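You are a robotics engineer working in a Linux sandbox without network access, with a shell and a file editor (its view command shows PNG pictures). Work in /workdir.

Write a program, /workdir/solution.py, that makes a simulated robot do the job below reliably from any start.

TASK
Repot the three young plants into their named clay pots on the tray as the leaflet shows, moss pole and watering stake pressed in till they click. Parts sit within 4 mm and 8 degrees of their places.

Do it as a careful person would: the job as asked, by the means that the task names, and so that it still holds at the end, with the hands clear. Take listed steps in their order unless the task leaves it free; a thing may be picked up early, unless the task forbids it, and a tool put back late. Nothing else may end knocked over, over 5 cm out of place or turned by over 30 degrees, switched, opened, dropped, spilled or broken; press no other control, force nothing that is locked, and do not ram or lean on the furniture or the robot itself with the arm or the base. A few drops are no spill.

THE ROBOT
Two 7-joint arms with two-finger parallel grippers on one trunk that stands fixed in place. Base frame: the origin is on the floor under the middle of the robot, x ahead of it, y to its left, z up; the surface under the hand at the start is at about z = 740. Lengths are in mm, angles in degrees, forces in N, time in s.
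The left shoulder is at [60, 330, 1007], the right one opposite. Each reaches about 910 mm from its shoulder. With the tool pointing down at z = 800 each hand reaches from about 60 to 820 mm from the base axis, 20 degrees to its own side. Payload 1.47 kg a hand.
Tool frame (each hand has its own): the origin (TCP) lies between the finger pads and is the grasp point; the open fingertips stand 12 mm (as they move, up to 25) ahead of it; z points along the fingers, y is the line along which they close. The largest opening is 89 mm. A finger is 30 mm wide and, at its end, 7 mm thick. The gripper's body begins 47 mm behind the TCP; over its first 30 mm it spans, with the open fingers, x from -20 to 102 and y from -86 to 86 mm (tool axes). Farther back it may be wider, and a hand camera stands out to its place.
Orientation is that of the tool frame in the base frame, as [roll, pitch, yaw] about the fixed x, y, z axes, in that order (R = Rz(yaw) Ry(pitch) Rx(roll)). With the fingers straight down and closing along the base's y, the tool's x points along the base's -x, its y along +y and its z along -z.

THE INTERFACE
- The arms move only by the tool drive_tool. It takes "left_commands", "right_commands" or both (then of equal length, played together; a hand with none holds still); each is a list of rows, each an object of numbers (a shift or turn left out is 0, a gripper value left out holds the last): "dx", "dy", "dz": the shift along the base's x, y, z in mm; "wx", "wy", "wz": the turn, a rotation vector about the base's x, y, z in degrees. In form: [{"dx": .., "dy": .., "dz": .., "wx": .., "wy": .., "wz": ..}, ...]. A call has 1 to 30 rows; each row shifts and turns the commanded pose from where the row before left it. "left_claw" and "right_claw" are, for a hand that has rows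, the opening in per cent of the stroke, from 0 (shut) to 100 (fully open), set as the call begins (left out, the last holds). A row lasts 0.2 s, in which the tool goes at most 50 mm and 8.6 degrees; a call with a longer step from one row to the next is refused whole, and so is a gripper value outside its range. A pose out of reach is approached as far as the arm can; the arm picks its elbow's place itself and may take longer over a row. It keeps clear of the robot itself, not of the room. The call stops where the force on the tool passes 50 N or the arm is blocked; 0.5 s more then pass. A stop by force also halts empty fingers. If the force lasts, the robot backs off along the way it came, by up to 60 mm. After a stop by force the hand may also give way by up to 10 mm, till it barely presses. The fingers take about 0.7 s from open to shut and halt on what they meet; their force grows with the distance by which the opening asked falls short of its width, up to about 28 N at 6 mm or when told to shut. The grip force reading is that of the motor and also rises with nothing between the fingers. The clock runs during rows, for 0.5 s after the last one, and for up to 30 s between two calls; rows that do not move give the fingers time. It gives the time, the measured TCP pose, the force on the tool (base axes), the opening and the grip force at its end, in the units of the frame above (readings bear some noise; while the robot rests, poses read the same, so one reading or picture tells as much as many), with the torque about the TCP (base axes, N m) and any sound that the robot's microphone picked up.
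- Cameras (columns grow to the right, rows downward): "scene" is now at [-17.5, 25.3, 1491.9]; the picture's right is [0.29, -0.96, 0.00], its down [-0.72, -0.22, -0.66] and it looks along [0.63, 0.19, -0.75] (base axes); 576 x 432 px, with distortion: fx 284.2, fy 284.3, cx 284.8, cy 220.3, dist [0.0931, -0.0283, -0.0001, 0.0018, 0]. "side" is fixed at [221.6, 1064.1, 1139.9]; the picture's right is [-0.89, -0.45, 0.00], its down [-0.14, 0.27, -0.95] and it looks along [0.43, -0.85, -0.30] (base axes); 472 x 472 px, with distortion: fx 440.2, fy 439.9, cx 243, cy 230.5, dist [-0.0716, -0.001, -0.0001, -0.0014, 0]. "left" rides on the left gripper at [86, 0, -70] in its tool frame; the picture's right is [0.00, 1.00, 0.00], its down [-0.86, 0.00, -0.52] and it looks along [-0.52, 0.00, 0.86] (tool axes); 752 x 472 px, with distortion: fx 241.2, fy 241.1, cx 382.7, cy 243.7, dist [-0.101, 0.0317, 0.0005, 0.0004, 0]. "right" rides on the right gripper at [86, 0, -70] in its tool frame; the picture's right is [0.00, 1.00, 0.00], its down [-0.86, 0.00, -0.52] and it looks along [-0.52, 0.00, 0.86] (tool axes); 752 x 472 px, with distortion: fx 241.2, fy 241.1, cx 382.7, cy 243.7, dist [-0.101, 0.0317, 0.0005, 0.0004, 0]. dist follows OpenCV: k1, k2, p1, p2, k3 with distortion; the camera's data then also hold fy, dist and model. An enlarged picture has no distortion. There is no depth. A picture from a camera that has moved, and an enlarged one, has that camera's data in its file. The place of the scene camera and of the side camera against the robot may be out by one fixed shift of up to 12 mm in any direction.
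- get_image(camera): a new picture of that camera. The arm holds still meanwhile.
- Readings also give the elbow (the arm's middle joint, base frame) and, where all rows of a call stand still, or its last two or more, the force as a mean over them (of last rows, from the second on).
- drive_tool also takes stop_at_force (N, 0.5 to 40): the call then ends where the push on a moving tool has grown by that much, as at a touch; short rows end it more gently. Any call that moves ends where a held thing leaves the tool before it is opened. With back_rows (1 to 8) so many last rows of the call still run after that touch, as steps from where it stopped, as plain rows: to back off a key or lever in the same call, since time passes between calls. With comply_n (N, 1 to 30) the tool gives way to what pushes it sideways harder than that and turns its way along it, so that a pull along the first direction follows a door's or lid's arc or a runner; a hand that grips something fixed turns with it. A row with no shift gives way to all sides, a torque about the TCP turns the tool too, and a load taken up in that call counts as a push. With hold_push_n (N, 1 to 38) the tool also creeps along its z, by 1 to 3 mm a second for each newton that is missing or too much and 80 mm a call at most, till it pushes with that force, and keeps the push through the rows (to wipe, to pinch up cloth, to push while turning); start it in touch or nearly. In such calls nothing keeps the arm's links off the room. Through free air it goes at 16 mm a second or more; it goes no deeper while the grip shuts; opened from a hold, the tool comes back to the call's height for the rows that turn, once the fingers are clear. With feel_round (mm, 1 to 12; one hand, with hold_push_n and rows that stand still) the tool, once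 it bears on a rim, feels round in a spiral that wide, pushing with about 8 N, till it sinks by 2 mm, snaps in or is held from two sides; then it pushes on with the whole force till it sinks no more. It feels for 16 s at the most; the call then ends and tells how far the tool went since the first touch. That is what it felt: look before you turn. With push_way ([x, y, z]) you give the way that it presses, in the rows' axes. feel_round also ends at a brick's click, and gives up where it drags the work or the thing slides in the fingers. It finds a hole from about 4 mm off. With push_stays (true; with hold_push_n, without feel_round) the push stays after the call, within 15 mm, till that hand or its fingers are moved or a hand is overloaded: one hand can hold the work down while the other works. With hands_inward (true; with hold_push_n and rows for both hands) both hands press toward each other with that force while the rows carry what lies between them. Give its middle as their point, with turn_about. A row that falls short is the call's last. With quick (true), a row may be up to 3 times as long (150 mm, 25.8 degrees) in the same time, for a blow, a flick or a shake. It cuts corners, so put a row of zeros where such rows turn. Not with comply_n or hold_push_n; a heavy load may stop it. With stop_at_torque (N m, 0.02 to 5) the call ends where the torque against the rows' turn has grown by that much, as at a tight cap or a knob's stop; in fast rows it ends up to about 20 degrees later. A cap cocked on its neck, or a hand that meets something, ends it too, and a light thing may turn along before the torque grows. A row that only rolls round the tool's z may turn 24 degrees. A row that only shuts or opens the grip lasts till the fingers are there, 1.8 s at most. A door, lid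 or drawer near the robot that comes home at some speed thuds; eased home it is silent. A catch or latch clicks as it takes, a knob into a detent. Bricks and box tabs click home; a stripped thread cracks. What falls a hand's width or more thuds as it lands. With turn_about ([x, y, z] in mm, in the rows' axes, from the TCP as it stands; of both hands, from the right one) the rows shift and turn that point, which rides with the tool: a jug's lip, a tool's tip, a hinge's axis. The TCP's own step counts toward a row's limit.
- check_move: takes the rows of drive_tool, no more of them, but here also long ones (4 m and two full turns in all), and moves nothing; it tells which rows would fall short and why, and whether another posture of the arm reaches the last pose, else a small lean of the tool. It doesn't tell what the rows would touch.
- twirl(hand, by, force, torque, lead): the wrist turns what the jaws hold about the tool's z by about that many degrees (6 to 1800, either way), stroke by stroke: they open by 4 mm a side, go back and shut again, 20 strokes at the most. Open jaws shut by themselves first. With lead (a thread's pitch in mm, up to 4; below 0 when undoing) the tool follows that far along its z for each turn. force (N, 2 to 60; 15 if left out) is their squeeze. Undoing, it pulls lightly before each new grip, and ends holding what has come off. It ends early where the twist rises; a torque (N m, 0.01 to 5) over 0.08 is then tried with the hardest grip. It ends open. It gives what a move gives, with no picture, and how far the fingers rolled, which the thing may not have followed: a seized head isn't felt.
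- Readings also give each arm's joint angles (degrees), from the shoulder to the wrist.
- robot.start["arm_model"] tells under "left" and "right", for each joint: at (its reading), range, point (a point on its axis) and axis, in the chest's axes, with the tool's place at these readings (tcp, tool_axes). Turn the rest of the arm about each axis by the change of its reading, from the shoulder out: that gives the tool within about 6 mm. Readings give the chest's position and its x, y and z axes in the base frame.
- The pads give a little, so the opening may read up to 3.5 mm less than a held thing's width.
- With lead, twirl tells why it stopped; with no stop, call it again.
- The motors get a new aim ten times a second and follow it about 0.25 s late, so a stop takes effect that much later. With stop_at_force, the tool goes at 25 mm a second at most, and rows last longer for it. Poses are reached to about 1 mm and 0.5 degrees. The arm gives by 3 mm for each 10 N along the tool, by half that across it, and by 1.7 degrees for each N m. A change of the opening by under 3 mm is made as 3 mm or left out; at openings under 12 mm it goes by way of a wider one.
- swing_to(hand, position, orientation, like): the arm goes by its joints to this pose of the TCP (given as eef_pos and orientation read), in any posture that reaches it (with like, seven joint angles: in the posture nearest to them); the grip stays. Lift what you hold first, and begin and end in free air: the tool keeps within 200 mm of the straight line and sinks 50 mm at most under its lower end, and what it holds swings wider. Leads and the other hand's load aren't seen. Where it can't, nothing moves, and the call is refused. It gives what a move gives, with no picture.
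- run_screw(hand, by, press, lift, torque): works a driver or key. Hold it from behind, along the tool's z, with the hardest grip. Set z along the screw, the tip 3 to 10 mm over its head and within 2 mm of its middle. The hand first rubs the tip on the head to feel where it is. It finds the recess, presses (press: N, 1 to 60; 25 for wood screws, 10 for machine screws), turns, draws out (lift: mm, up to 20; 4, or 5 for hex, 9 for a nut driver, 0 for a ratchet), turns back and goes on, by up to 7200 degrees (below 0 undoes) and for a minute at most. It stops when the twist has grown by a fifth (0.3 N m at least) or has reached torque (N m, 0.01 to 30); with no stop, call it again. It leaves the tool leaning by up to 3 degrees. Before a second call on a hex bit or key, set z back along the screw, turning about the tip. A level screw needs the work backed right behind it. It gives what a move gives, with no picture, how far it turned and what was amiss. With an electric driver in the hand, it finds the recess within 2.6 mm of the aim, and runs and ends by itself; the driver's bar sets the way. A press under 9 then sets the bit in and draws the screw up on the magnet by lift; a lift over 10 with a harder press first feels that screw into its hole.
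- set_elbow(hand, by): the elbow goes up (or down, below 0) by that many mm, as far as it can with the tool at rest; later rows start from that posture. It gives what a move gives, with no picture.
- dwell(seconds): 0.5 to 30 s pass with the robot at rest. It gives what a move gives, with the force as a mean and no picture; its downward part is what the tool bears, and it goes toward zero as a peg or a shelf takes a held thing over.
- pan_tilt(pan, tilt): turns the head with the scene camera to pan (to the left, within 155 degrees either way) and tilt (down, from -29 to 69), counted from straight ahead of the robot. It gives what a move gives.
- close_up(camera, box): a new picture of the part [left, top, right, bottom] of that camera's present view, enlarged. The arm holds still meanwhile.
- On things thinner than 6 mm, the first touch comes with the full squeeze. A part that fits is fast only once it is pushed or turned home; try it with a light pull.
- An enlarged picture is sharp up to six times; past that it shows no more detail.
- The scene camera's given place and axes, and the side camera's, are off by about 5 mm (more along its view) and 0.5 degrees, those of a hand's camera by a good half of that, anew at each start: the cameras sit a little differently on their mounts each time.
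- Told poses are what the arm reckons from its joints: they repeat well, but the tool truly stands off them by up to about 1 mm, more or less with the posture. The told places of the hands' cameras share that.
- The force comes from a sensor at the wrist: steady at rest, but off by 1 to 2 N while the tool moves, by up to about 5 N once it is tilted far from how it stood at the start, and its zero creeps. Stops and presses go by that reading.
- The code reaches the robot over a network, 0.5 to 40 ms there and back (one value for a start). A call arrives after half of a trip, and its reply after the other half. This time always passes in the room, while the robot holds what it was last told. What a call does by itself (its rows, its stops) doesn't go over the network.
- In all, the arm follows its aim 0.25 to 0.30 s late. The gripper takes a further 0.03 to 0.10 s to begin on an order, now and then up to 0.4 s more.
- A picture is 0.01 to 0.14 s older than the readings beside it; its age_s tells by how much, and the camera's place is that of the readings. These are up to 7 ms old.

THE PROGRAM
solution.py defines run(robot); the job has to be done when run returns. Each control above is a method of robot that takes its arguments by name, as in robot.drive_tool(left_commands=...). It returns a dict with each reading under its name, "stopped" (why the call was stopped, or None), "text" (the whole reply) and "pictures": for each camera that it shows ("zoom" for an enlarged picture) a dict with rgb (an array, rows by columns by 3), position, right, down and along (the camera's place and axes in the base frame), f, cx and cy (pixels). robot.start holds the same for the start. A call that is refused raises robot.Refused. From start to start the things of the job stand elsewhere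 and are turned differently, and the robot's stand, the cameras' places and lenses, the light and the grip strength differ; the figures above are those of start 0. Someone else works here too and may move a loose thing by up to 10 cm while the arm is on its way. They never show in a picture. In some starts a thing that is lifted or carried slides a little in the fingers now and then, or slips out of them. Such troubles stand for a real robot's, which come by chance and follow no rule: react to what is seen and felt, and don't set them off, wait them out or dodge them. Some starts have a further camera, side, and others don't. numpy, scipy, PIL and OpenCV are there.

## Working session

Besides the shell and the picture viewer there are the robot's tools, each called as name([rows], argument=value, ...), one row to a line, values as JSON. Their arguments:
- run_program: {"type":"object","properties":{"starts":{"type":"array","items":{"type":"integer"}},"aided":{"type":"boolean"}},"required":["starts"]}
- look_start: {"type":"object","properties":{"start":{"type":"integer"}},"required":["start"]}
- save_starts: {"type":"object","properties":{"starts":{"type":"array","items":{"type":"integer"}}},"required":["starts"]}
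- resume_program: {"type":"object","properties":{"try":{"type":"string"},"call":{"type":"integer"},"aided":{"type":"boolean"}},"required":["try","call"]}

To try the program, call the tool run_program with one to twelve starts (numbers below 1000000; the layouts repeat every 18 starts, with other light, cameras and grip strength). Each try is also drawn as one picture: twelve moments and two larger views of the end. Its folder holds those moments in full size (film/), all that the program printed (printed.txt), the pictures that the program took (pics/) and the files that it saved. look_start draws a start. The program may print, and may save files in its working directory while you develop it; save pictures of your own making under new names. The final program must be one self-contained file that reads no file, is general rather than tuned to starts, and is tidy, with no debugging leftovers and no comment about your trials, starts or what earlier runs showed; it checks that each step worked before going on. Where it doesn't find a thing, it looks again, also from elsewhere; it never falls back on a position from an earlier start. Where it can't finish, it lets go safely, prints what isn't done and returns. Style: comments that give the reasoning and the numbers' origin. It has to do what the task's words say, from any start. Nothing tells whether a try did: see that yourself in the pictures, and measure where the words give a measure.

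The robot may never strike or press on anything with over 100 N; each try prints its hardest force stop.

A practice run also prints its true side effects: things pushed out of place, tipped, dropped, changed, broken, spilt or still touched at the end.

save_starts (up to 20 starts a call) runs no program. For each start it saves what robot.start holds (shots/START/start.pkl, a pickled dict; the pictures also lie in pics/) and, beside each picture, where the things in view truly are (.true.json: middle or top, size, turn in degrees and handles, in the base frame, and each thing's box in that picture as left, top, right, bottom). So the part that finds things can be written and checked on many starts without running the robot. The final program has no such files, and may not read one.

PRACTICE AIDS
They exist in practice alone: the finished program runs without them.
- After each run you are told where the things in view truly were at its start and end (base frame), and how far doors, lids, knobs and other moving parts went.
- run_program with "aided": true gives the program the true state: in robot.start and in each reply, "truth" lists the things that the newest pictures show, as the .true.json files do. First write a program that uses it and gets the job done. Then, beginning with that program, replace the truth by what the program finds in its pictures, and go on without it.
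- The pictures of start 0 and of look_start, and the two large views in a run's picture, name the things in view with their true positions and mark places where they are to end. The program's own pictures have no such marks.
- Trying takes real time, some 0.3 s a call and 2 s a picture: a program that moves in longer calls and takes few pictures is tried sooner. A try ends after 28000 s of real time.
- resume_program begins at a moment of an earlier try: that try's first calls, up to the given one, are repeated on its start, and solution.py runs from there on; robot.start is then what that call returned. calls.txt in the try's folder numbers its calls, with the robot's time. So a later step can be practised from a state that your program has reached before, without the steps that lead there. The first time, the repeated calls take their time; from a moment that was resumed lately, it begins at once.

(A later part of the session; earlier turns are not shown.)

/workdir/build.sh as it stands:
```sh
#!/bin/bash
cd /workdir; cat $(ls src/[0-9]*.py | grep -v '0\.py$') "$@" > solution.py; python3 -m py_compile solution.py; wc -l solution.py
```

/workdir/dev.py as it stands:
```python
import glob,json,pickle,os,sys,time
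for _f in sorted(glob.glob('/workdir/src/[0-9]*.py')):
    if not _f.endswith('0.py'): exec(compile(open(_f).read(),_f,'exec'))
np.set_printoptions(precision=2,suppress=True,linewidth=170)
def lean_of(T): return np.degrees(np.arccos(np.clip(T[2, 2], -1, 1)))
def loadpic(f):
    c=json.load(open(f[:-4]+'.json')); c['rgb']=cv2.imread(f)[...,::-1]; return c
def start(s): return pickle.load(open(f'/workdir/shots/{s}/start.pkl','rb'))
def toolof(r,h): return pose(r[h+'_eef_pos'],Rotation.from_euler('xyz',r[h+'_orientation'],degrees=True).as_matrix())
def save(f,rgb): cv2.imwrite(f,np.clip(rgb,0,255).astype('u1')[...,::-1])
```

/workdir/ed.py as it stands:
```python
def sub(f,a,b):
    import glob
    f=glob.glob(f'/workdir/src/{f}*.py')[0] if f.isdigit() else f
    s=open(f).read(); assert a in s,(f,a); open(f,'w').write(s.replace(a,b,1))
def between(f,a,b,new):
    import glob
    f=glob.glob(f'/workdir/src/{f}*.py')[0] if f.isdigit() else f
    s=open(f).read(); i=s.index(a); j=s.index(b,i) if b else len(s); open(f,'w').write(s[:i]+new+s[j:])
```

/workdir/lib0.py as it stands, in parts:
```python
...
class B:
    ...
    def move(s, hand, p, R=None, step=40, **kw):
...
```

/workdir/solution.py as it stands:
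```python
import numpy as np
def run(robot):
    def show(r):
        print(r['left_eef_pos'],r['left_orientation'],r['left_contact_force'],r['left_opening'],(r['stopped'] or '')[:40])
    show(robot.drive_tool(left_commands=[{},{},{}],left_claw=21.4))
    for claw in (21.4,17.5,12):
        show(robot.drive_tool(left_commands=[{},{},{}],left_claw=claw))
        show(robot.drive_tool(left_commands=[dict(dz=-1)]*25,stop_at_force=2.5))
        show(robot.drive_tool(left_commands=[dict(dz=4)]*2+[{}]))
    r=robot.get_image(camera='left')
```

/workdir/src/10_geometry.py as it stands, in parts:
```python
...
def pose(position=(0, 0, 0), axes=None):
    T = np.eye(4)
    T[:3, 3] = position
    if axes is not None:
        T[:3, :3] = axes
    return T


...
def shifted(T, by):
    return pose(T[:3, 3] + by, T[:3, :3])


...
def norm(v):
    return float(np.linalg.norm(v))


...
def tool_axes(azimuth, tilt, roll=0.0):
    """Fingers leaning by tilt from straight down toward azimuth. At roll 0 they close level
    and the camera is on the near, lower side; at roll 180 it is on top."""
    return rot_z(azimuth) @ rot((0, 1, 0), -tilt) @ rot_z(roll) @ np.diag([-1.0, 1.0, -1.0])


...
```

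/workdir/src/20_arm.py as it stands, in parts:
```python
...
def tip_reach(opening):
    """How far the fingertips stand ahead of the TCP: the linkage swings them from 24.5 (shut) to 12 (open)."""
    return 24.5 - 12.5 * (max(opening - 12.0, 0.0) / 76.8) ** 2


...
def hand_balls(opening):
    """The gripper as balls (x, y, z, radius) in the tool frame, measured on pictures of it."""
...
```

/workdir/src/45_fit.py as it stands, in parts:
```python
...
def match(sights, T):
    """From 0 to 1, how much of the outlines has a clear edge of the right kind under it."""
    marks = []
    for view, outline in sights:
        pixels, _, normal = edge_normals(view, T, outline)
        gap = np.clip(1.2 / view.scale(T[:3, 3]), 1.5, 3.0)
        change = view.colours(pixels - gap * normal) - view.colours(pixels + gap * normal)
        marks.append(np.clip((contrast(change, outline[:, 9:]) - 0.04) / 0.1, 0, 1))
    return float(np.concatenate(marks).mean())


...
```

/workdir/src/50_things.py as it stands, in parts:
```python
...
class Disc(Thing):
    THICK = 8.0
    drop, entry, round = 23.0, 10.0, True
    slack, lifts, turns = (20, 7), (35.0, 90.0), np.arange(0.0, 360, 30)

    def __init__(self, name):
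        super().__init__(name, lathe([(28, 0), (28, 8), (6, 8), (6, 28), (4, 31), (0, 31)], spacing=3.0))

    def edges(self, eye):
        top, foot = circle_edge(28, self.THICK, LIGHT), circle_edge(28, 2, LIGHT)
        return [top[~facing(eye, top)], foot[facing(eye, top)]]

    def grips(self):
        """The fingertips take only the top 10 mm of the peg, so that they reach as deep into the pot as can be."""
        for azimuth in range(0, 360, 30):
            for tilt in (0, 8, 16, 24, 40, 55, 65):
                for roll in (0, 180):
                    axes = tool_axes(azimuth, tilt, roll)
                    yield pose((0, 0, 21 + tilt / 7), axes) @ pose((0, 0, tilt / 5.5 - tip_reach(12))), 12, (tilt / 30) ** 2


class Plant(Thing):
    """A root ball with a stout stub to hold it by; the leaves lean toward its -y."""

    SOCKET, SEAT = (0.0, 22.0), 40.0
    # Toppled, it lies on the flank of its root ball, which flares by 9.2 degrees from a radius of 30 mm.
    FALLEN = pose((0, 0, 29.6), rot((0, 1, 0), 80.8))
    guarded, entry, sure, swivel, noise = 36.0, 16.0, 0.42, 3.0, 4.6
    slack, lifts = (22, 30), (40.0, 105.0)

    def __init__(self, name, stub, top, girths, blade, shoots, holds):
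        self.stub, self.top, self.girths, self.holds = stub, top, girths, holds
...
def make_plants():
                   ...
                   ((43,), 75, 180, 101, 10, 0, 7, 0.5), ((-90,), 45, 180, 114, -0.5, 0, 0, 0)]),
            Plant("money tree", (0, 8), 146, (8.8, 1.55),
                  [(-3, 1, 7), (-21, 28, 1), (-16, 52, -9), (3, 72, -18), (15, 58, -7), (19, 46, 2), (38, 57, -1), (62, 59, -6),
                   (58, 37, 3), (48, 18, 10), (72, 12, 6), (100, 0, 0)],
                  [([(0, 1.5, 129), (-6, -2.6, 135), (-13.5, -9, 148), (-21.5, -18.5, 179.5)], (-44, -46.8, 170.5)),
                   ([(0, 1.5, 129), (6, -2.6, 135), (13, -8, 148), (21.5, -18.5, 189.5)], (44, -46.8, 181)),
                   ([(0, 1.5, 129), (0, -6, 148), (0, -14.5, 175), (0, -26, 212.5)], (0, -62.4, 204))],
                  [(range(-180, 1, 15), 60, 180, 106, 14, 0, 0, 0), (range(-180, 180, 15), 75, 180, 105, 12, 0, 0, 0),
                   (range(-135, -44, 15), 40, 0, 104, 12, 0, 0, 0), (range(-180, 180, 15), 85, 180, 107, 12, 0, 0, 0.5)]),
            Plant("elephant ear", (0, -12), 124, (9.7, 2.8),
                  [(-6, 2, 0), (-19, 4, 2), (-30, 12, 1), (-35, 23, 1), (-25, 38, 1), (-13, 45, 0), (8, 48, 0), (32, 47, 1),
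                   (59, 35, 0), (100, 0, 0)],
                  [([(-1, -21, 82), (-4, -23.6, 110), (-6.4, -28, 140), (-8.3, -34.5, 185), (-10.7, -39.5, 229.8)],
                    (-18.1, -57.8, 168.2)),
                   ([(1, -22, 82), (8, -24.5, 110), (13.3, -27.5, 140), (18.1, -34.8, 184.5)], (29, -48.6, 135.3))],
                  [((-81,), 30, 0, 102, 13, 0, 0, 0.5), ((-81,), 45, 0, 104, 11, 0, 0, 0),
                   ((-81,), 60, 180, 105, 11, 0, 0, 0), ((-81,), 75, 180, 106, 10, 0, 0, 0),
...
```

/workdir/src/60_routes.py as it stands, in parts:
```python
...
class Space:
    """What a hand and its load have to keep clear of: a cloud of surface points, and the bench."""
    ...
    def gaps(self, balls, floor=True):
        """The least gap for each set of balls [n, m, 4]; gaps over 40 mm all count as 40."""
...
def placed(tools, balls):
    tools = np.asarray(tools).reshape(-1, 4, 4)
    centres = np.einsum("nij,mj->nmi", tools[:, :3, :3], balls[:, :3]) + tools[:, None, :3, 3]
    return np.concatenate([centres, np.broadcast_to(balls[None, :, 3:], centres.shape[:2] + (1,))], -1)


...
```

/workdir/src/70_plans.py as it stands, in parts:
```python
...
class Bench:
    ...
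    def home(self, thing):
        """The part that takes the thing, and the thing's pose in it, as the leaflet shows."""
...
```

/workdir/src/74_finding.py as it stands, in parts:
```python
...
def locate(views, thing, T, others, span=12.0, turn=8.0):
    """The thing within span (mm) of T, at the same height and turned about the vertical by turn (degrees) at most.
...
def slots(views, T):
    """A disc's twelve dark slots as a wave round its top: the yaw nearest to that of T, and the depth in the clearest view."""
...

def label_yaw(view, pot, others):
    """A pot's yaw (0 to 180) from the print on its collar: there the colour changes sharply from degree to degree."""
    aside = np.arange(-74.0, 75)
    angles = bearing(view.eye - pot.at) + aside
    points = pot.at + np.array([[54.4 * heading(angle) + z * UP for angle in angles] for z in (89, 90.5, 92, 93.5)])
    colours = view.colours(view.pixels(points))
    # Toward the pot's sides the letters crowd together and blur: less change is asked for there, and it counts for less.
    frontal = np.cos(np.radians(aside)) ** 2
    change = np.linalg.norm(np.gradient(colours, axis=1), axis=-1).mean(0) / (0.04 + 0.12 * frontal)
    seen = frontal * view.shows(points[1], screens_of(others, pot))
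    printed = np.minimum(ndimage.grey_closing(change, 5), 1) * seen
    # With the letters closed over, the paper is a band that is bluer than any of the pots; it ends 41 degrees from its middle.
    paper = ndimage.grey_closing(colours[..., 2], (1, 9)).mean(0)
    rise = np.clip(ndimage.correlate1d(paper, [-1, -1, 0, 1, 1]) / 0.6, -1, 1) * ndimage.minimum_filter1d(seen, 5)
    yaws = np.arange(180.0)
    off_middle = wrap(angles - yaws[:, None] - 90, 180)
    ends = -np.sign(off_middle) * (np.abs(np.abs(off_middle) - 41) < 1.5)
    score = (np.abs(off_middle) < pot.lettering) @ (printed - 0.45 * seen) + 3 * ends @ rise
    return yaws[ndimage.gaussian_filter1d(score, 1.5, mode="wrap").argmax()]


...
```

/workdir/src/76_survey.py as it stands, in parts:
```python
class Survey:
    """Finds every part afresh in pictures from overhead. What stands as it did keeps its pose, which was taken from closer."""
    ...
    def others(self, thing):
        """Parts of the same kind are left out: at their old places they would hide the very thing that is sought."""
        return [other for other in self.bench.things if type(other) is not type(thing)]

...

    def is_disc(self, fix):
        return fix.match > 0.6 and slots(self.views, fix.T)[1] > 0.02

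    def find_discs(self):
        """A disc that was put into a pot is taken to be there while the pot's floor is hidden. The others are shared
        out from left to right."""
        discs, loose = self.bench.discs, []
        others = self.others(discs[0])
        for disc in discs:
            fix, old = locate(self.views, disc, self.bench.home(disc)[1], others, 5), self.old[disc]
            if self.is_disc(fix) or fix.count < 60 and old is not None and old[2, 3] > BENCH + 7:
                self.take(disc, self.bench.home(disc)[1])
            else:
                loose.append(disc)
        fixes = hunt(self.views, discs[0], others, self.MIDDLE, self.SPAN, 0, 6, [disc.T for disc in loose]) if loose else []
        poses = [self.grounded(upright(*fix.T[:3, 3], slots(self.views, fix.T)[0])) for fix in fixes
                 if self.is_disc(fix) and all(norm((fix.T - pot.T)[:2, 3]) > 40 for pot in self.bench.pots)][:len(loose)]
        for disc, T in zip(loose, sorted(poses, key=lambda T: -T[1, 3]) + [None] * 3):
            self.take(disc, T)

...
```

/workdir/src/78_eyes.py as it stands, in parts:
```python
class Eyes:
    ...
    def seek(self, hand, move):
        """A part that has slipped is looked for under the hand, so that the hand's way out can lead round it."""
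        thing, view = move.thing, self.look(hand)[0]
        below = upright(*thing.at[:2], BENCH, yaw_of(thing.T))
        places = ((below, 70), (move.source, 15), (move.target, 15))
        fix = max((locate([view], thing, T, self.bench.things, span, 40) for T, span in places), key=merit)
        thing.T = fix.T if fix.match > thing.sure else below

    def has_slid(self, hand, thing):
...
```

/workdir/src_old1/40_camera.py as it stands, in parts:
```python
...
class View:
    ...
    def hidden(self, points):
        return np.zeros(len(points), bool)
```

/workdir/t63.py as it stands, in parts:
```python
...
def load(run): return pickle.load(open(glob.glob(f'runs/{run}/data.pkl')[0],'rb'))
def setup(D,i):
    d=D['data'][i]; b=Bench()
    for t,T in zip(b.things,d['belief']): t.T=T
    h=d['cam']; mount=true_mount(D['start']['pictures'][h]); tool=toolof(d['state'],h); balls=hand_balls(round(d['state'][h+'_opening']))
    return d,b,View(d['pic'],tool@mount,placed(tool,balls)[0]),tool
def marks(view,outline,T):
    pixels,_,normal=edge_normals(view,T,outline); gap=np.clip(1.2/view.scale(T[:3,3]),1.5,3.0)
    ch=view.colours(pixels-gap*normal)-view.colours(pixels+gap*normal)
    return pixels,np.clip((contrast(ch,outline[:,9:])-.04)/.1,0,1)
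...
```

```bash
cd /workdir && cat > t64.py <<'E'
from dev import *
pot=Pot('p',25); sp=Space([pot.cloud],-1000); d=Disc('d')
for drop in (23,21,20,19,17):
  out=[]
  for tilt in (0,8,16,24):
    g=pose((0,0,21+tilt/7),tool_axes(0,tilt,180))@pose((0,0,tilt/5.5-tip_reach(12)))
    T=pose((0,0,5+drop))@g
    out.append('%.1f/%.1f'%(sp.gaps(placed(T,hand_balls(19)))[0],sp.gaps(placed(T,hand_balls(12)))[0]))
  print(drop,out,T[2,3]+744)
E
python3 t64.py
```

```text
23 ['9.4/10.1', '8.2/8.8', '5.2/5.8', '0.5/1.5'] 814.8240549620111
21 ['7.5/8.3', '6.3/7.1', '3.5/4.0', '-0.8/-0.4'] 812.8240549620111
20 ['6.6/7.3', '5.3/6.3', '2.5/3.1', '-1.4/-1.3'] 811.8240549620111
19 ['5.7/6.3', '4.4/5.3', '1.6/2.3', '-2.2/-2.3'] 810.8240549620111
17 ['3.9/4.4', '2.6/3.3', '-0.4/0.6', '-4.1/-4.0'] 808.8240549620111
```

```bash
cd /workdir && cat > t65.py <<'E'
from t63 import *
for f in sorted(glob.glob('runs/033*/data.pkl'))+sorted(glob.glob('runs/029*/data.pkl')):
    D=pickle.load(open(f,'rb')); data=D['data']; i=0
    while i<len(data):
        if data[i]['tag']=='over':
            j=i
            while j<len(data) and data[j]['tag']=='over' and j<i+3: j+=1
            if i and j-i==3:
                S=[setup(D,k) for k in range(i,j)]; views=[s[2] for s in S]; b=S[0][1]
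                if all(t.T is not None for t in b.things):
                    sv=Survey(b,views); out=[]
                    for k,disc in enumerate(b.discs):
                        if norm(b.plants[k].at[:2]-b.pots[k].at[:2])<20: continue
                        fix=locate(views,disc,b.home(disc)[1],sv.others(disc),5)
                        tr=any('disc' in t['name'] and norm(np.array(t['centre'][:2])-b.pots[k].at[:2])<8 for s in S for t in s[0]['truth'])
                        out.append('%s z%d m%.2f n%d s%.3f'%('IN ' if tr else 'out',disc.at[2],fix.match,fix.count,slots(views,fix.T)[1]))
                    if out: print(f.split('/')[1],i,' | '.join(out))
            i=j
        else: i+=1
E
timeout 500 python3 t65.py 2>&1 | cut -c1-170
```

```text
033_start30 34 IN  z749 m0.98 n42 s0.031 | out z739 m0.46 n49 s0.003 | out z740 m0.95 n47 s0.005
033_start32 53 IN  z748 m1.00 n41 s0.041 | IN  z749 m0.88 n43 s0.041
033_start38 70 IN  z748 m0.98 n45 s0.041
033_start39 57 IN  z748 m1.00 n42 s0.042 | IN  z748 m0.94 n45 s0.049
033_start40 52 IN  z749 m1.00 n45 s0.030 | IN  z749 m0.70 n46 s0.047
033_start41 28 out z739 m0.95 n42 s0.011 | out z740 m0.63 n40 s0.005 | out z740 m0.76 n49 s0.005
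033_start42 47 IN  z749 m1.00 n44 s0.027 | IN  z749 m0.57 n50 s0.009 | out z771 m0.84 n49 s0.004
033_start42 60 IN  z749 m1.00 n44 s0.027 | IN  z749 m0.48 n47 s0.006 | out z749 m0.84 n49 s0.004
033_start42 73 IN  z749 m1.00 n44 s0.028 | IN  z749 m0.54 n49 s0.008 | out z749 m0.84 n48 s0.005
033_start42 87 IN  z749 m1.00 n44 s0.026 | IN  z749 m0.57 n49 s0.007
033_start42 102 IN  z749 m1.00 n44 s0.026 | IN  z749 m0.46 n48 s0.008
033_start42 112 IN  z749 m1.00 n44 s0.027 | IN  z749 m0.59 n57 s0.007
029_start28 64 IN  z749 m1.00 n42 s0.044 | IN  z748 m0.92 n45 s0.044
029_start31 47 IN  z749 m1.00 n44 s0.021 | IN  z749 m0.87 n55 s0.038 | IN  z749 m1.00 n50 s0.057
029_start32 9 out z740 m0.00 n53 s0.001 | out z740 m0.49 n28 s0.003 | out z740 m0.53 n54 s0.005
029_start32 60 IN  z749 m1.00 n41 s0.035 | IN  z749 m0.95 n43 s0.038
029_start32 79 IN  z749 m1.00 n41 s0.036
029_start37 64 IN  z748 m1.00 n40 s0.047
```

```bash
cd /workdir && cat > e15.py <<'E'
from ed import *
sub('50','drop, entry, round = 23.0, 10.0, True','drop, entry, round = 28.0, 10.0, True')
between('50','''        """The fingertips take only the top 10 mm''','''

class Plant''','''        """The fingertips take the top 16 mm of the peg, or as much as leaves their corner 4 mm over the disc. As they reach
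        only 52 mm into a pot, the disc has to fall the last bit."""
        for azimuth in range(0, 360, 30):
            for tilt in (0, 8, 16, 24, 40, 55, 65):
                for roll in (0, 180):
                    axes, beyond = tool_axes(azimuth, tilt, roll), tilt / 5.5
                    height = max(15, self.THICK + 4 - beyond * axes[2, 2] + 15 * abs(axes[2, 0]))
                    yield pose((0, 0, height), axes) @ pose((0, 0, beyond - tip_reach(12))), 12, (tilt / 30) ** 2
''')
sub('50','(range(-135, -44, 15), 40, 0, 104, 12, 0, 0, 0)','(range(-135, -44, 15), 40, 0, 104, 12, 0, 0, 1)')
sub('45','    return float(np.concatenate(marks).mean())','    marks = np.concatenate(marks)\n    return float(marks.sum() / max(len(marks), 1))')
sub('78','''        thing.T = fix.T if fix.match > thing.sure else below
''','''        # The floor of an empty pot has the outline of a disc, but not its slots.
        seen = is_disc([view], fix) if isinstance(thing, Disc) else fix.match > thing.sure
        thing.T = fix.T if seen else below
''')
sub('78','(move.source, 15), (move.target, 15))','(move.source, 15), (shifted(move.target, -thing.drop * move.final * UP), 15))')
between('76','    def is_disc(self, fix):','    def find_discs','')
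sub('76','if self.is_disc(fix) or','if is_disc(self.views, fix) or')
sub('76','if self.is_disc(fix) and','if is_disc(self.views, fix) and')
sub('76','''"""A disc that was put into a pot is taken to be there while the pot's floor is hidden. The others are shared
        out from left to right."""''','''"""A disc that was seen in its pot from close by is taken to be there still. The others are shared out from
        left to right."""''')
sub('76','if is_disc(self.views, fix) or fix.count < 60 and old is not None and old[2, 3] > BENCH + 7:','if is_disc(self.views, fix) or old is not None and old[2, 3] > BENCH + 7:')
sub('74','def label_yaw(','''def is_disc(views, fix):
    return fix.match > 0.6 and slots(views, fix.T)[1] > 0.02


def label_yaw(''')
E
python3 e15.py && ./build.sh && grep -n "old\[2, 3\]" -B8 -A10 src/76_survey.py | cut -c1-150
```

```text
2225 solution.py
66-
67-    def find_discs(self):
68-        """A disc that was seen in its pot from close by is taken to be there still. The others are shared out from
69-        left to right."""
70-        discs, loose = self.bench.discs, []
71-        others = self.others(discs[0])
72-        for disc in discs:
73-            fix, old = locate(self.views, disc, self.bench.home(disc)[1], others, 5), self.old[disc]
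74:            if is_disc(self.views, fix) or old is not None and old[2, 3] > BENCH + 7:
75-                self.take(disc, self.bench.home(disc)[1])
76-            else:
77-                loose.append(disc)
78-        fixes = hunt(self.views, discs[0], others, self.MIDDLE, self.SPAN, 0, 6, [disc.T for disc in loose]) if loose else []
79-        poses = [self.grounded(upright(*fix.T[:3, 3], slots(self.views, fix.T)[0])) for fix in fixes
80-                 if is_disc(self.views, fix) and all(norm((fix.T - pot.T)[:2, 3]) > 40 for pot in self.bench.pots)][:len(loose)]
81-        for disc, T in zip(loose, sorted(poses, key=lambda T: -T[1, 3]) + [None] * 3):
82-            self.take(disc, T)
83-
84-    def missing(self):
```

```bash
cd /workdir && timeout 500 python3 t10.py 6 | cut -c1-260; ./build.sh log_tail.py
```

```text
start 6  drai L-120/55 STOP;  terr L-165/10 ;  crea L-150/10 ;  slat L-150/10 ;  drai L0/0 ;  drai L0/0 ;  drai L-90/16 ;  elep L-81/60 ;  mone L-60/60 STOP;  mone L45/75 ;  mons R45/75 STOP;  mons L45/85 ;  moss L45/45 ;  wate R60/30 ; turn mons L45/45; turn 
   cpu 80 t 572
2296 solution.py
```

run_program(starts=[42,44,45,46,47,48,49,50,51,52,53,54], aided=true)

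```text
start 42: the program ran to its end; ended at 721 s after 378 calls; force stops 0; side effects: none; picture: runs/040_start42/film.png
truly, at the start (base frame, mm): windowsill tray middle [708.0, 133.0, 750.0], turned -90.0 degrees; terracotta windowsill pot middle [708.0, 437.0, 790.0], turned 170.0 degrees; drain disc middle [379.0, 15.0, 755.0], turned -104.0 degrees; young monstera middle [682.0, -172.0, 861.0], turned 6.0 degrees; cream windowsill pot middle [439.0, 461.0, 790.0], turned 96.0 degrees; drain disc middle [557.0, 98.0, 755.0], turned 175.0 degrees; young money tree middle [568.0, -186.0, 856.0], turned 6.0 degrees; slate windowsill pot middle [523.0, 264.0, 790.0], turned 46.0 degrees; drain disc middle [860.0, -30.0, 755.0], turned 93.0 degrees; young elephant ear middle [453.0, -197.0, 872.0], turned 6.0 degrees; moss pole middle [586.0, -40.0, 857.0], turned -99.0 degrees; watering stake middle [527.0, -31.0, 808.0], turned -99.0 degrees; nursery pack middle [567.0, -176.0, 777.0], turned -84.0 degrees; cane block middle [556.0, -36.0, 759.0], turned -99.0 degrees; cedar slat middle [525.0, -515.0, 750.0], turned -88.0 degrees
truly, at the end (base frame, mm): windowsill tray middle [708.0, 133.0, 750.0], turned -90.0 degrees; terracotta windowsill pot middle [708.0, 270.0, 794.0], turned 92.0 degrees; drain disc middle [709.0, 134.0, 764.0], turned -120.0 degrees; young monstera middle [701.0, 270.0, 869.0], turned -87.0 degrees; cream windowsill pot middle [709.0, 135.0, 794.0], turned 92.0 degrees; drain disc middle [709.0, 270.0, 764.0], turned 179.0 degrees; young money tree middle [700.0, 135.0, 865.0], turned -90.0 degrees; slate windowsill pot middle [708.0, 0.0, 794.0], turned 91.0 degrees; drain disc middle [710.0, 0.0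, 764.0], turned 89.0 degrees; young elephant ear middle [712.0, -9.0, 881.0], turned 20.0 degrees; moss pole middle [732.0, 271.0, 908.0], turned -89.0 degrees; watering stake middle [702.0, 20.0, 859.0], turned -55.0 degrees
truly, parts that move: brown carton right bottom flap turns from 90 (shut) to 0 (open) degrees: -0 at the start, -0 to -0 on the way, -0 at the end
All three plants are repotted.

start 44: the program ran to its end; ended at 752 s after 396 calls; force stops 0; side effects: none; picture: runs/040_start44/film.png
truly, at the start (base frame, mm): windowsill tray middle [739.0, 149.0, 750.0], turned -90.0 degrees; terracotta windowsill pot middle [722.0, 512.0, 790.0], turned 61.0 degrees; drain disc middle [604.0, 173.0, 755.0], turned -25.0 degrees; young monstera middle [826.0, -283.0, 861.0], turned -20.0 degrees; cream windowsill pot middle [490.0, 503.0, 790.0], turned -81.0 degrees; drain disc middle [589.0, 83.0, 755.0], turned -105.0 degrees; young money tree middle [718.0, -245.0, 856.0], turned -20.0 degrees; slate windowsill pot middle [505.0, 326.0, 790.0], turned -87.0 degrees; drain disc middle [459.0, 84.0, 755.0], turned 105.0 degrees; young elephant ear middle [610.0, -205.0, 872.0], turned -20.0 degrees; moss pole middle [617.0, -48.0, 857.0], turned -67.0 degrees; watering stake middle [562.0, -72.0, 808.0], turned -67.0 degrees; cane block middle [590.0, -60.0, 759.0], turned -67.0 degrees; cedar slat middle [525.0, -515.0, 750.0], turned -88.0 degrees
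truly, at the end (base frame, mm): windowsill tray middle [739.0, 149.0, 750.0], turned -90.0 degrees; terracotta windowsill pot middle [740.0, 282.0, 794.0], turned 89.0 degrees; drain disc middle [740.0, 280.0, 764.0], turned -38.0 degrees; young monstera middle [732.0, 282.0, 869.0], turned -94.0 degrees; cream windowsill pot middle [739.0, 150.0, 794.0], turned -89.0 degrees; drain disc middle [741.0, 13.0, 764.0], turned -94.0 degrees; young money tree middle [730.0, 150.0, 865.0], turned -90.0 degrees; slate windowsill pot middle [740.0, 15.0, 794.0], turned -90.0 degrees; drain disc middle [739.0, 150.0, 764.0], turned 118.0 degrees; young elephant ear middle [745.0, 4.0, 881.0], turned 19.0 degrees; moss pole middle [763.0, 279.0, 908.0], turned -62.0 degrees; watering stake middle [735.0, 33.0, 859.0], turned -50.0 degrees
Looking again, as no grip found for the elephant ear.
Looking again, as no grip found for the elephant ear.
Looking again, as no grip found for the elephant ear.
Not in place: elephant ear.

start 45: the program ran to its end; ended at 644 s after 334 calls; force stops 0; side effects: none; picture: runs/040_start45/film.png
truly, at the start (base frame, mm): windowsill tray middle [724.0, 155.0, 750.0], turned -93.0 degrees; terracotta windowsill pot middle [716.0, 461.0, 790.0], turned -151.0 degrees; drain disc middle [601.0, 242.0, 755.0], turned -174.0 degrees; young monstera middle [728.0, -213.0, 861.0], turned -4.0 degrees; cream windowsill pot middle [521.0, 527.0, 790.0], turned -29.0 degrees; drain disc middle [437.0, 154.0, 755.0], turned -81.0 degrees; young money tree middle [614.0, -206.0, 856.0], turned -4.0 degrees; slate windowsill pot middle [519.0, 352.0, 790.0], turned 170.0 degrees; drain disc middle [581.0, 76.0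, 755.0], turned 45.0 degrees; young elephant ear middle [499.0, -197.0, 872.0], turned -4.0 degrees; moss pole middle [579.0, -48.0, 857.0], turned -62.0 degrees; watering stake middle [526.0, -76.0, 808.0], turned -62.0 degrees; cane block middle [552.0, -62.0, 759.0], turned -62.0 degrees; leaflet middle [925.0, 292.0, 873.0], turned -89.0 degrees; nursery pack middle [614.0, -196.0, 777.0], turned -94.0 degrees
truly, at the end (base frame, mm): windowsill tray middle [724.0, 155.0, 750.0], turned -93.0 degrees; terracotta windowsill pot middle [730.0, 290.0, 794.0], turned -94.0 degrees; drain disc middle [730.0, 290.0, 764.0], turned 178.0 degrees; young monstera middle [720.0, 289.0, 869.0], turned -93.0 degrees; cream windowsill pot middle [724.0, 156.0, 794.0], turned -95.0 degrees; drain disc middle [724.0, 154.0, 764.0], turned -96.0 degrees; young money tree middle [716.0, 156.0, 865.0], turned -93.0 degrees; slate windowsill pot middle [715.0, 20.0, 794.0], turned 90.0 degrees; drain disc middle [716.0, 20.0, 764.0], turned 60.0 degrees; young elephant ear middle [717.0, 13.0, 881.0], turned 18.0 degrees; moss pole middle [751.0, 287.0, 908.0], turned -78.0 degrees; watering stake middle [707.0, 43.0, 859.0], turned -28.0 degrees
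All three plants are repotted.

start 46: the program ran to its end; ended at 271 s after 87 calls; force stops 0; side effects: none; picture: runs/040_start46/film.png
truly, at the start (base frame, mm): windowsill tray middle [720.0, 230.0, 750.0], turned -90.0 degrees; terracotta windowsill pot middle [687.0, 597.0, 790.0], turned -163.0 degrees; drain disc middle [378.0, 94.0, 755.0], turned 63.0 degrees; young monstera middle [819.0, -67.0, 861.0], turned 1.0 degrees; cream windowsill pot middle [454.0, 592.0, 790.0], turned -64.0 degrees; drain disc middle [611.0, 211.0, 755.0], turned -171.0 degrees; young money tree middle [704.0, -70.0, 856.0], turned 1.0 degrees; slate windowsill pot middle [479.0, 304.0, 790.0], turned -84.0 degrees; drain disc middle [491.0, 165.0, 755.0], turned 123.0 degrees; young elephant ear middle [589.0, -71.0, 872.0], turned 1.0 degrees; moss pole middle [591.0, 45.0, 857.0], turned -89.0 degrees; watering stake middle [531.0, 44.0, 808.0], turned -89.0 degrees; cane block middle [561.0, 45.0, 759.0], turned -89.0 degrees; nursery pack middle [704.0, -60.0, 777.0], turned -89.0 degrees; cedar slat middle [525.0, -415.0, 750.0], turned -88.0 degrees; cedar slat middle [577.0, -419.0, 750.0], turned -91.0 degrees
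truly, at the end (base frame, mm): windowsill tray middle [720.0, 230.0, 750.0], turned -90.0 degrees; terracotta windowsill pot middle [687.0, 597.0, 790.0], turned -163.0 degrees; drain disc middle [378.0, 94.0, 755.0], turned 63.0 degrees; young monstera middle [819.0, -67.0, 861.0], turned 1.0 degrees; cream windowsill pot middle [454.0, 592.0, 790.0], turned -64.0 degrees; drain disc middle [611.0, 211.0, 755.0], turned -171.0 degrees; young money tree middle [704.0, -70.0, 856.0], turned 1.0 degrees; slate windowsill pot middle [479.0, 304.0, 790.0], turned -84.0 degrees; drain disc middle [491.0, 165.0, 755.0], turned 123.0 degrees; young elephant ear middle [589.0, -71.0, 872.0], turned 1.0 degrees; moss pole middle [591.0, 45.0, 857.0], turned -89.0 degrees; watering stake middle [531.0, 44.0, 808.0], turned -89.0 degrees
Looking again, as not to be found: drain disc for the slate pot.
Looking again, as not to be found: drain disc for the slate pot.
Looking again, as not to be found: drain disc for the slate pot.
Not in place: terracotta pot, cream pot, slate pot, drain disc for the terracotta pot, drain disc for the cream pot, drain disc for the slate pot, elephant ear, money tree, monstera, moss pole, watering stake.

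start 47: the program ran to its end; ended at 754 s after 380 calls; force stops 0; side effects: none; picture: runs/040_start47/film.png
truly, at the start (base frame, mm): windowsill tray middle [732.0, 73.0, 750.0], turned 88.0 degrees; terracotta windowsill pot middle [654.0, 481.0, 790.0], turned 93.0 degrees; drain disc middle [665.0, 359.0, 755.0], turned 169.0 degrees; young monstera middle [791.0, -233.0, 861.0], turned -4.0 degrees; cream windowsill pot middle [508.0, 479.0, 790.0], turned -5.0 degrees; drain disc middle [484.0, 162.0, 755.0], turned 140.0 degrees; young money tree middle [677.0, -226.0, 856.0], turned -4.0 degrees; slate windowsill pot middle [553.0, 331.0, 790.0], turned -171.0 degrees; drain disc middle [513.0, 64.0, 755.0], turned 62.0 degrees; young elephant ear middle [563.0, -214.0, 872.0], turned 9.0 degrees; moss pole middle [571.0, -90.0, 857.0], turned -76.0 degrees; watering stake middle [513.0, -104.0, 808.0], turned -76.0 degrees; nursery pack middle [678.0, -216.0, 777.0], turned -94.0 degrees; cane block middle [542.0, -97.0, 759.0], turned -76.0 degrees; cedar slat middle [525.0, -515.0, 750.0], turned -88.0 degrees; cedar slat middle [577.0, -519.0, 750.0], turned -91.0 degrees
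truly, at the end (base frame, mm): windowsill tray middle [732.0, 73.0, 750.0], turned 88.0 degrees; terracotta windowsill pot middle [737.0, 209.0, 794.0], turned 88.0 degrees; drain disc middle [738.0, 209.0, 764.0], turned 178.0 degrees; young monstera middle [728.0, 211.0, 869.0], turned -90.0 degrees; cream windowsill pot middle [731.0, 72.0, 794.0], turned -93.0 degrees; drain disc middle [734.0, 72.0, 764.0], turned 146.0 degrees; young money tree middle [722.0, 75.0, 865.0], turned -92.0 degrees; slate windowsill pot middle [725.0, -62.0, 794.0], turned 85.0 degrees; drain disc middle [725.0, -63.0, 764.0], turned 59.0 degrees; young elephant ear middle [728.0, -70.0, 881.0], turned 18.0 degrees; moss pole middle [759.0, 211.0, 908.0], turned -47.0 degrees; watering stake middle [719.0, -41.0, 859.0], turned -86.0 degrees
Looking again, as the slate pot is not where it was.
All three plants are repotted.

start 48: the program ran to its end; ended at 672 s after 344 calls; force stops 0; side effects: none; picture: runs/040_start48/film.png
truly, at the start (base frame, mm): windowsill tray middle [716.0, 187.0, 750.0], turned -87.0 degrees; terracotta windowsill pot middle [729.0, 558.0, 790.0], turned 3.0 degrees; drain disc middle [463.0, 223.0, 755.0], turned -141.0 degrees; young monstera middle [748.0, -114.0, 861.0], turned 8.0 degrees; cream windowsill pot middle [533.0, 644.0, 790.0], turned 117.0 degrees; drain disc middle [573.0, 132.0, 755.0], turned 23.0 degrees; young money tree middle [634.0, -131.0, 856.0], turned 8.0 degrees; slate windowsill pot middle [515.0, 463.0, 790.0], turned -36.0 degrees; drain disc middle [470.0, 329.0, 755.0], turned 152.0 degrees; young elephant ear middle [520.0, -145.0, 872.0], turned 8.0 degrees; moss pole middle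 [564.0, 4.0, 857.0], turned -104.0 degrees; watering stake middle [506.0, 19.0, 808.0], turned -104.0 degrees; cane block middle [535.0, 11.0, 759.0], turned -104.0 degrees; nursery pack middle [633.0, -121.0, 777.0], turned -82.0 degrees; cedar slat middle [525.0, -415.0, 750.0], turned -88.0 degrees; cedar slat middle [577.0, -419.0, 750.0], turned -91.0 degrees
truly, at the end (base frame, mm): windowsill tray middle [716.0, 187.0, 750.0], turned -87.0 degrees; terracotta windowsill pot middle [709.0, 323.0, 794.0], turned -88.0 degrees; drain disc middle [716.0, 187.0, 764.0], turned -119.0 degrees; young monstera middle [699.0, 322.0, 869.0], turned -84.0 degrees; cream windowsill pot middle [716.0, 185.0, 794.0], turned 92.0 degrees; drain disc middle [723.0, 51.0, 764.0], turned 31.0 degrees; young money tree middle [706.0, 184.0, 865.0], turned -87.0 degrees; slate windowsill pot middle [722.0, 51.0, 794.0], turned -89.0 degrees; drain disc middle [709.0, 323.0, 764.0], turned 155.0 degrees; young elephant ear middle [727.0, 42.0, 881.0], turned 23.0 degrees; moss pole middle [730.0, 324.0, 908.0], turned -101.0 degrees; watering stake middle [715.0, 71.0, 859.0], turned -96.0 degrees
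All three plants are repotted.

start 49: the program ran to its end; ended at 734 s after 371 calls; force stops 0; side effects: none; picture: runs/040_start49/film.png
truly, at the start (base frame, mm): windowsill tray middle [722.0, 142.0, 750.0], turned -95.0 degrees; terracotta windowsill pot middle [721.0, 513.0, 790.0], turned 69.0 degrees; drain disc middle [499.0, 163.0, 755.0], turned -152.0 degrees; young monstera middle [776.0, -184.0, 861.0], turned -2.0 degrees; cream windowsill pot middle [559.0, 529.0, 790.0], turned 73.0 degrees; drain disc middle [427.0, -78.0, 755.0], turned -130.0 degrees; young money tree middle [661.0, -182.0, 856.0], turned -2.0 degrees; slate windowsill pot middle [543.0, 307.0, 790.0], turned 2.0 degrees; drain disc middle [514.0, 54.0, 755.0], turned -175.0 degrees; young elephant ear middle [546.0, -178.0, 872.0], turned -2.0 degrees; moss pole middle [595.0, -62.0, 857.0], turned -90.0 degrees; watering stake middle [535.0, -62.0, 808.0], turned -90.0 degrees; nursery pack middle [662.0, -172.0, 777.0], turned -92.0 degrees; cedar slat middle [525.0, -515.0, 750.0], turned -88.0 degrees; cane block middle [565.0, -62.0, 759.0], turned -90.0 degrees; cedar slat middle [577.0, -519.0, 750.0], turned -91.0 degrees
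truly, at the end (base frame, mm): windowsill tray middle [722.0, 141.0, 750.0], turned -95.0 degrees; terracotta windowsill pot middle [733.0, 277.0, 794.0], turned 87.0 degrees; drain disc middle [733.0, 277.0, 764.0], turned -158.0 degrees; young monstera middle [724.0, 279.0, 869.0], turned -94.0 degrees; cream windowsill pot middle [721.0, 142.0, 794.0], turned 86.0 degrees; drain disc middle [710.0, 7.0, 764.0], turned -125.0 degrees; young money tree middle [713.0, 144.0, 865.0], turned -95.0 degrees; slate windowsill pot middle [710.0, 8.0, 794.0], turned 84.0 degrees; drain disc middle [723.0, 140.0, 764.0], turned 175.0 degrees; young elephant ear middle [713.0, -1.0, 881.0], turned 15.0 degrees; moss pole middle [755.0, 277.0, 908.0], turned -64.0 degrees; watering stake middle [705.0, 29.0, 859.0], turned -59.0 degrees
All three plants are repotted.

start 50: the program ran to its end; ended at 715 s after 357 calls; force stops 0; side effects: none; picture: runs/040_start50/film.png
truly, at the start (base frame, mm): windowsill tray middle [732.0, 227.0, 750.0], turned -94.0 degrees; terracotta windowsill pot middle [732.0, 550.0, 790.0], turned 111.0 degrees; drain disc middle [560.0, 333.0, 755.0], turned 58.0 degrees; young monstera middle [776.0, -90.0, 861.0], turned 20.0 degrees; cream windowsill pot middle [532.0, 650.0, 790.0], turned 7.0 degrees; drain disc middle [572.0, 142.0, 755.0], turned -51.0 degrees; young money tree middle [669.0, -130.0, 856.0], turned 20.0 degrees; slate windowsill pot middle [511.0, 481.0, 790.0], turned 98.0 degrees; drain disc middle [421.0, 128.0, 755.0], turned 77.0 degrees; young elephant ear middle [560.0, -167.0, 872.0], turned 20.0 degrees; moss pole middle [572.0, 45.0, 857.0], turned -89.0 degrees; watering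 stake middle [512.0, 44.0, 808.0], turned -89.0 degrees; cane block middle [542.0, 44.0, 759.0], turned -89.0 degrees; nursery pack middle [665.0, -120.0, 777.0], turned -70.0 degrees; cedar slat middle [525.0, -415.0, 750.0], turned -88.0 degrees; cedar slat middle [577.0, -419.0, 750.0], turned -91.0 degrees
truly, at the end (base frame, mm): windowsill tray middle [732.0, 227.0, 750.0], turned -94.0 degrees; terracotta windowsill pot middle [740.0, 362.0, 794.0], turned 86.0 degrees; drain disc middle [738.0, 363.0, 764.0], turned 56.0 degrees; young monstera middle [730.0, 365.0, 869.0], turned -91.0 degrees; cream windowsill pot middle [731.0, 226.0, 794.0], turned -97.0 degrees; drain disc middle [732.0, 227.0, 764.0], turned -63.0 degrees; young money tree middle [722.0, 226.0, 865.0], turned -94.0 degrees; slate windowsill pot middle [722.0, 94.0, 794.0], turned 87.0 degrees; drain disc middle [722.0, 96.0, 764.0], turned 55.0 degrees; young elephant ear middle [725.0, 86.0, 881.0], turned 17.0 degrees; moss pole middle [761.0, 364.0, 908.0], turned -63.0 degrees; watering stake middle [716.0, 116.0, 859.0], turned -58.0 degrees
All three plants are repotted.

start 51: the program ran to its end; ended at 761 s after 388 calls; force stops 0; side effects: none; picture: runs/040_start51/film.png
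truly, at the start (base frame, mm): windowsill tray middle [720.0, 230.0, 750.0], turned -90.0 degrees; terracotta windowsill pot middle [724.0, 608.0, 790.0], turned -55.0 degrees; drain disc middle [491.0, 215.0, 755.0], turned 172.0 degrees; young monstera middle [812.0, -173.0, 861.0], turned -25.0 degrees; cream windowsill pot middle [514.0, 606.0, 790.0], turned 111.0 degrees; drain disc middle [522.0, 125.0, 755.0], turned -153.0 degrees; young money tree middle [707.0, -126.0, 856.0], turned -25.0 degrees; slate windowsill pot middle [467.0, 405.0, 790.0], turned 114.0 degrees; drain disc middle [592.0, 268.0, 755.0], turned 55.0 degrees; young elephant ear middle [603.0, -76.0, 872.0], turned -25.0 degrees; moss pole middle [599.0, 41.0, 857.0], turned -90.0 degrees; watering stake middle [539.0, 41.0, 808.0], turned -90.0 degrees; cane block middle [569.0, 41.0, 759.0], turned -90.0 degrees; cedar slat middle [525.0, -415.0, 750.0], turned -88.0 degrees; nursery pack middle [711.0, -117.0, 777.0], turned -115.0 degrees; cedar slat middle [577.0, -419.0, 750.0], turned -91.0 degrees
truly, at the end (base frame, mm): windowsill tray middle [720.0, 230.0, 750.0], turned -90.0 degrees; terracotta windowsill pot middle [719.0, 366.0, 794.0], turned -89.0 degrees; young monstera middle [709.0, 367.0, 869.0], turned -87.0 degrees; cream windowsill pot middle [720.0, 229.0, 794.0], turned 89.0 degrees; drain disc middle [722.0, 93.0, 764.0], turned -152.0 degrees; young money tree middle [712.0, 229.0, 865.0], turned -90.0 degrees; slate windowsill pot middle [720.0, 94.0, 794.0], turned 90.0 degrees; drain disc middle [717.0, 366.0, 764.0], turned 61.0 degrees; young elephant ear middle [722.0, 85.0, 881.0], turned 19.0 degrees; moss pole middle [740.0, 368.0, 908.0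], turned -73.0 degrees; watering stake middle [712.0, 115.0, 859.0], turned -55.0 degrees
truly, parts that move: brown carton back bottom flap turns from 90 (shut) to 0 (open) degrees: 0 at the start, 0 to 0 on the way, 0 at the end; brown carton right wall turns from 90 (shut) to 0 (open) degrees: 2 at the start, 2 to 2 on the way, 2 at the end; brown carton back wall turns from 90 (shut) to 0 (open) degrees: 178 at the start, 178 to 178 on the way, 178 at the end
All three plants are repotted.

start 52: the program ran to its end; ended at 744 s after 372 calls; force stops 0; side effects: none; picture: runs/040_start52/film.png
truly, at the start (base frame, mm): windowsill tray middle [726.0, 90.0, 750.0], turned -89.0 degrees; terracotta windowsill pot middle [712.0, 486.0, 790.0], turned 12.0 degrees; drain disc middle [442.0, 64.0, 755.0], turned -173.0 degrees; young monstera middle [768.0, -219.0, 861.0], turned 10.0 degrees; cream windowsill pot middle [451.0, 443.0, 790.0], turned -90.0 degrees; drain disc middle [573.0, 159.0, 755.0], turned 122.0 degrees; young money tree middle [656.0, -240.0, 856.0], turned 10.0 degrees; slate windowsill pot middle [479.0, 304.0, 790.0], turned -171.0 degrees; drain disc middle [586.0, 24.0, 755.0], turned 148.0 degrees; young elephant ear middle [542.0, -258.0, 872.0], turned 10.0 degrees; moss pole middle [595.0, -112.0, 857.0], turned -90.0 degrees; watering stake middle [535.0, -112.0, 808.0], turned -90.0 degrees; cane block middle [565.0, -112.0, 759.0], turned -90.0 degrees; nursery pack middle [654.0, -230.0, 777.0], turned -80.0 degrees; cedar slat middle [525.0, -565.0, 750.0], turned -88.0 degrees; cedar slat middle [577.0, -569.0, 750.0], turned -91.0 degrees
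truly, at the end (base frame, mm): windowsill tray middle [726.0, 90.0, 750.0], turned -89.0 degrees; terracotta windowsill pot middle [725.0, 226.0, 794.0], turned -89.0 degrees; drain disc middle [726.0, 89.0, 764.0], turned -179.0 degrees; young monstera middle [717.0, 225.0, 869.0], turned -87.0 degrees; cream windowsill pot middle [726.0, 90.0, 794.0], turned -92.0 degrees; drain disc middle [726.0, 226.0, 764.0], turned 119.0 degrees; young money tree middle [717.0, 89.0, 865.0], turned -89.0 degrees; slate windowsill pot middle [728.0, -45.0, 794.0], turned -91.0 degrees; drain disc middle [728.0, -43.0, 764.0], turned 148.0 degrees; young elephant ear middle [732.0, -53.0, 881.0], turned 20.0 degrees; moss pole middle [747.0, 226.0, 908.0], turned -74.0 degrees; watering stake middle [722.0, -24.0, 859.0], turned -115.0 degrees
truly, parts that move: brown carton back bottom flap turns from 90 (shut) to 0 (open) degrees: 0 at the start, 0 to 0 on the way, 0 at the end; brown carton back wall turns from 90 (shut) to 0 (open) degrees: 178 at the start, 178 to 178 on the way, 178 at the end
All three plants are repotted.

start 53: the program ran to its end; ended at 717 s after 382 calls; force stops 0; side effects: none; picture: runs/040_start53/film.png
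truly, at the start (base frame, mm): windowsill tray middle [732.0, 56.0, 750.0], turned 87.0 degrees; terracotta windowsill pot middle [727.0, 422.0, 790.0], turned 140.0 degrees; drain disc middle [488.0, 181.0, 755.0], turned -66.0 degrees; young monstera middle [744.0, -233.0, 861.0], turned -1.0 degrees; cream windowsill pot middle [512.0, 498.0, 790.0], turned -20.0 degrees; drain disc middle [570.0, 147.0, 755.0], turned 92.0 degrees; young money tree middle [629.0, -232.0, 856.0], turned -1.0 degrees; slate windowsill pot middle [501.0, 331.0, 790.0], turned -64.0 degrees; drain disc middle [437.0, -80.0, 755.0], turned -44.0 degrees; young elephant ear middle [514.0, -227.0, 872.0], turned 3.0 degrees; moss pole middle [498.0, 22.0, 857.0], turned -110.0 degrees; watering stake middle [442.0, 42.0, 808.0], turned -110.0 degrees; cane block middle [470.0, 32.0, 759.0], turned -110.0 degrees; nursery pack middle [629.0, -222.0, 777.0], turned -91.0 degrees; cedar slat middle [525.0, -515.0, 750.0], turned -88.0 degrees; cedar slat middle [577.0, -519.0, 750.0], turned -91.0 degrees
truly, at the end (base frame, mm): windowsill tray middle [732.0, 56.0, 750.0], turned 87.0 degrees; terracotta windowsill pot middle [739.0, 193.0, 794.0], turned 88.0 degrees; drain disc middle [740.0, 194.0, 764.0], turned -67.0 degrees; young monstera middle [732.0, 194.0, 869.0], turned -94.0 degrees; cream windowsill pot middle [731.0, 55.0, 794.0], turned -96.0 degrees; drain disc middle [731.0, 55.0, 764.0], turned 87.0 degrees; young money tree middle [722.0, 56.0, 865.0], turned -92.0 degrees; slate windowsill pot middle [725.0, -80.0, 794.0], turned -92.0 degrees; drain disc middle [725.0, -79.0, 764.0], turned -30.0 degrees; young elephant ear middle [728.0, -89.0, 881.0],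 turned 19.0 degrees; moss pole middle [762.0, 192.0, 908.0], turned -80.0 degrees; watering stake middle [719.0, -59.0, 859.0], turned -133.0 degrees
All three plants are repotted.

start 54: the program ran to its end; ended at 654 s after 352 calls; force stops 0; side effects: none; picture: runs/040_start54/film.png
truly, at the start (base frame, mm): windowsill tray middle [724.0, 231.0, 750.0], turned -90.0 degrees; terracotta windowsill pot middle [717.0, 583.0, 790.0], turned 16.0 degrees; drain disc middle [582.0, 313.0, 755.0], turned 23.0 degrees; young monstera middle [790.0, -140.0, 861.0], turned -15.0 degrees; cream windowsill pot middle [384.0, 504.0, 790.0], turned -98.0 degrees; drain disc middle [602.0, 227.0, 755.0], turned -93.0 degrees; young money tree middle [679.0, -112.0, 856.0], turned -15.0 degrees; slate windowsill pot middle [430.0, 219.0, 790.0], turned -81.0 degrees; drain disc middle [600.0, 78.0, 755.0], turned -71.0 degrees; young elephant ear middle [568.0, -81.0, 872.0], turned -15.0 degrees; moss pole middle [502.0, 93.0, 857.0], turned -94.0 degrees; watering stake middle [442.0, 97.0, 808.0], turned -94.0 degrees; cane block middle [472.0, 95.0, 759.0], turned -94.0 degrees; nursery pack middle [681.0, -102.0, 777.0], turned -105.0 degrees; cedar slat middle [525.0, -415.0, 750.0], turned -88.0 degrees; cedar slat middle [577.0, -419.0, 750.0], turned -91.0 degrees
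truly, at the end (base frame, mm): windowsill tray middle [724.0, 231.0, 750.0], turned -90.0 degrees; terracotta windowsill pot middle [725.0, 365.0, 794.0], turned 88.0 degrees; drain disc middle [725.0, 364.0, 764.0], turned 24.0 degrees; young monstera middle [717.0, 365.0, 869.0], turned -92.0 degrees; cream windowsill pot middle [724.0, 232.0, 794.0], turned -87.0 degrees; drain disc middle [724.0, 232.0, 764.0], turned -59.0 degrees; young money tree middle [714.0, 231.0, 865.0], turned -91.0 degrees; slate windowsill pot middle [723.0, 96.0, 794.0], turned -87.0 degrees; drain disc middle [724.0, 96.0, 764.0], turned -30.0 degrees; young elephant ear middle [726.0, 85.0, 881.0], turned 21.0 degrees; moss pole middle [748.0, 363.0, 908.0], turned -90.0 degrees; watering stake middle [715.0, 114.0, 859.0], turned -41.0 degrees
All three plants are repotted.
```

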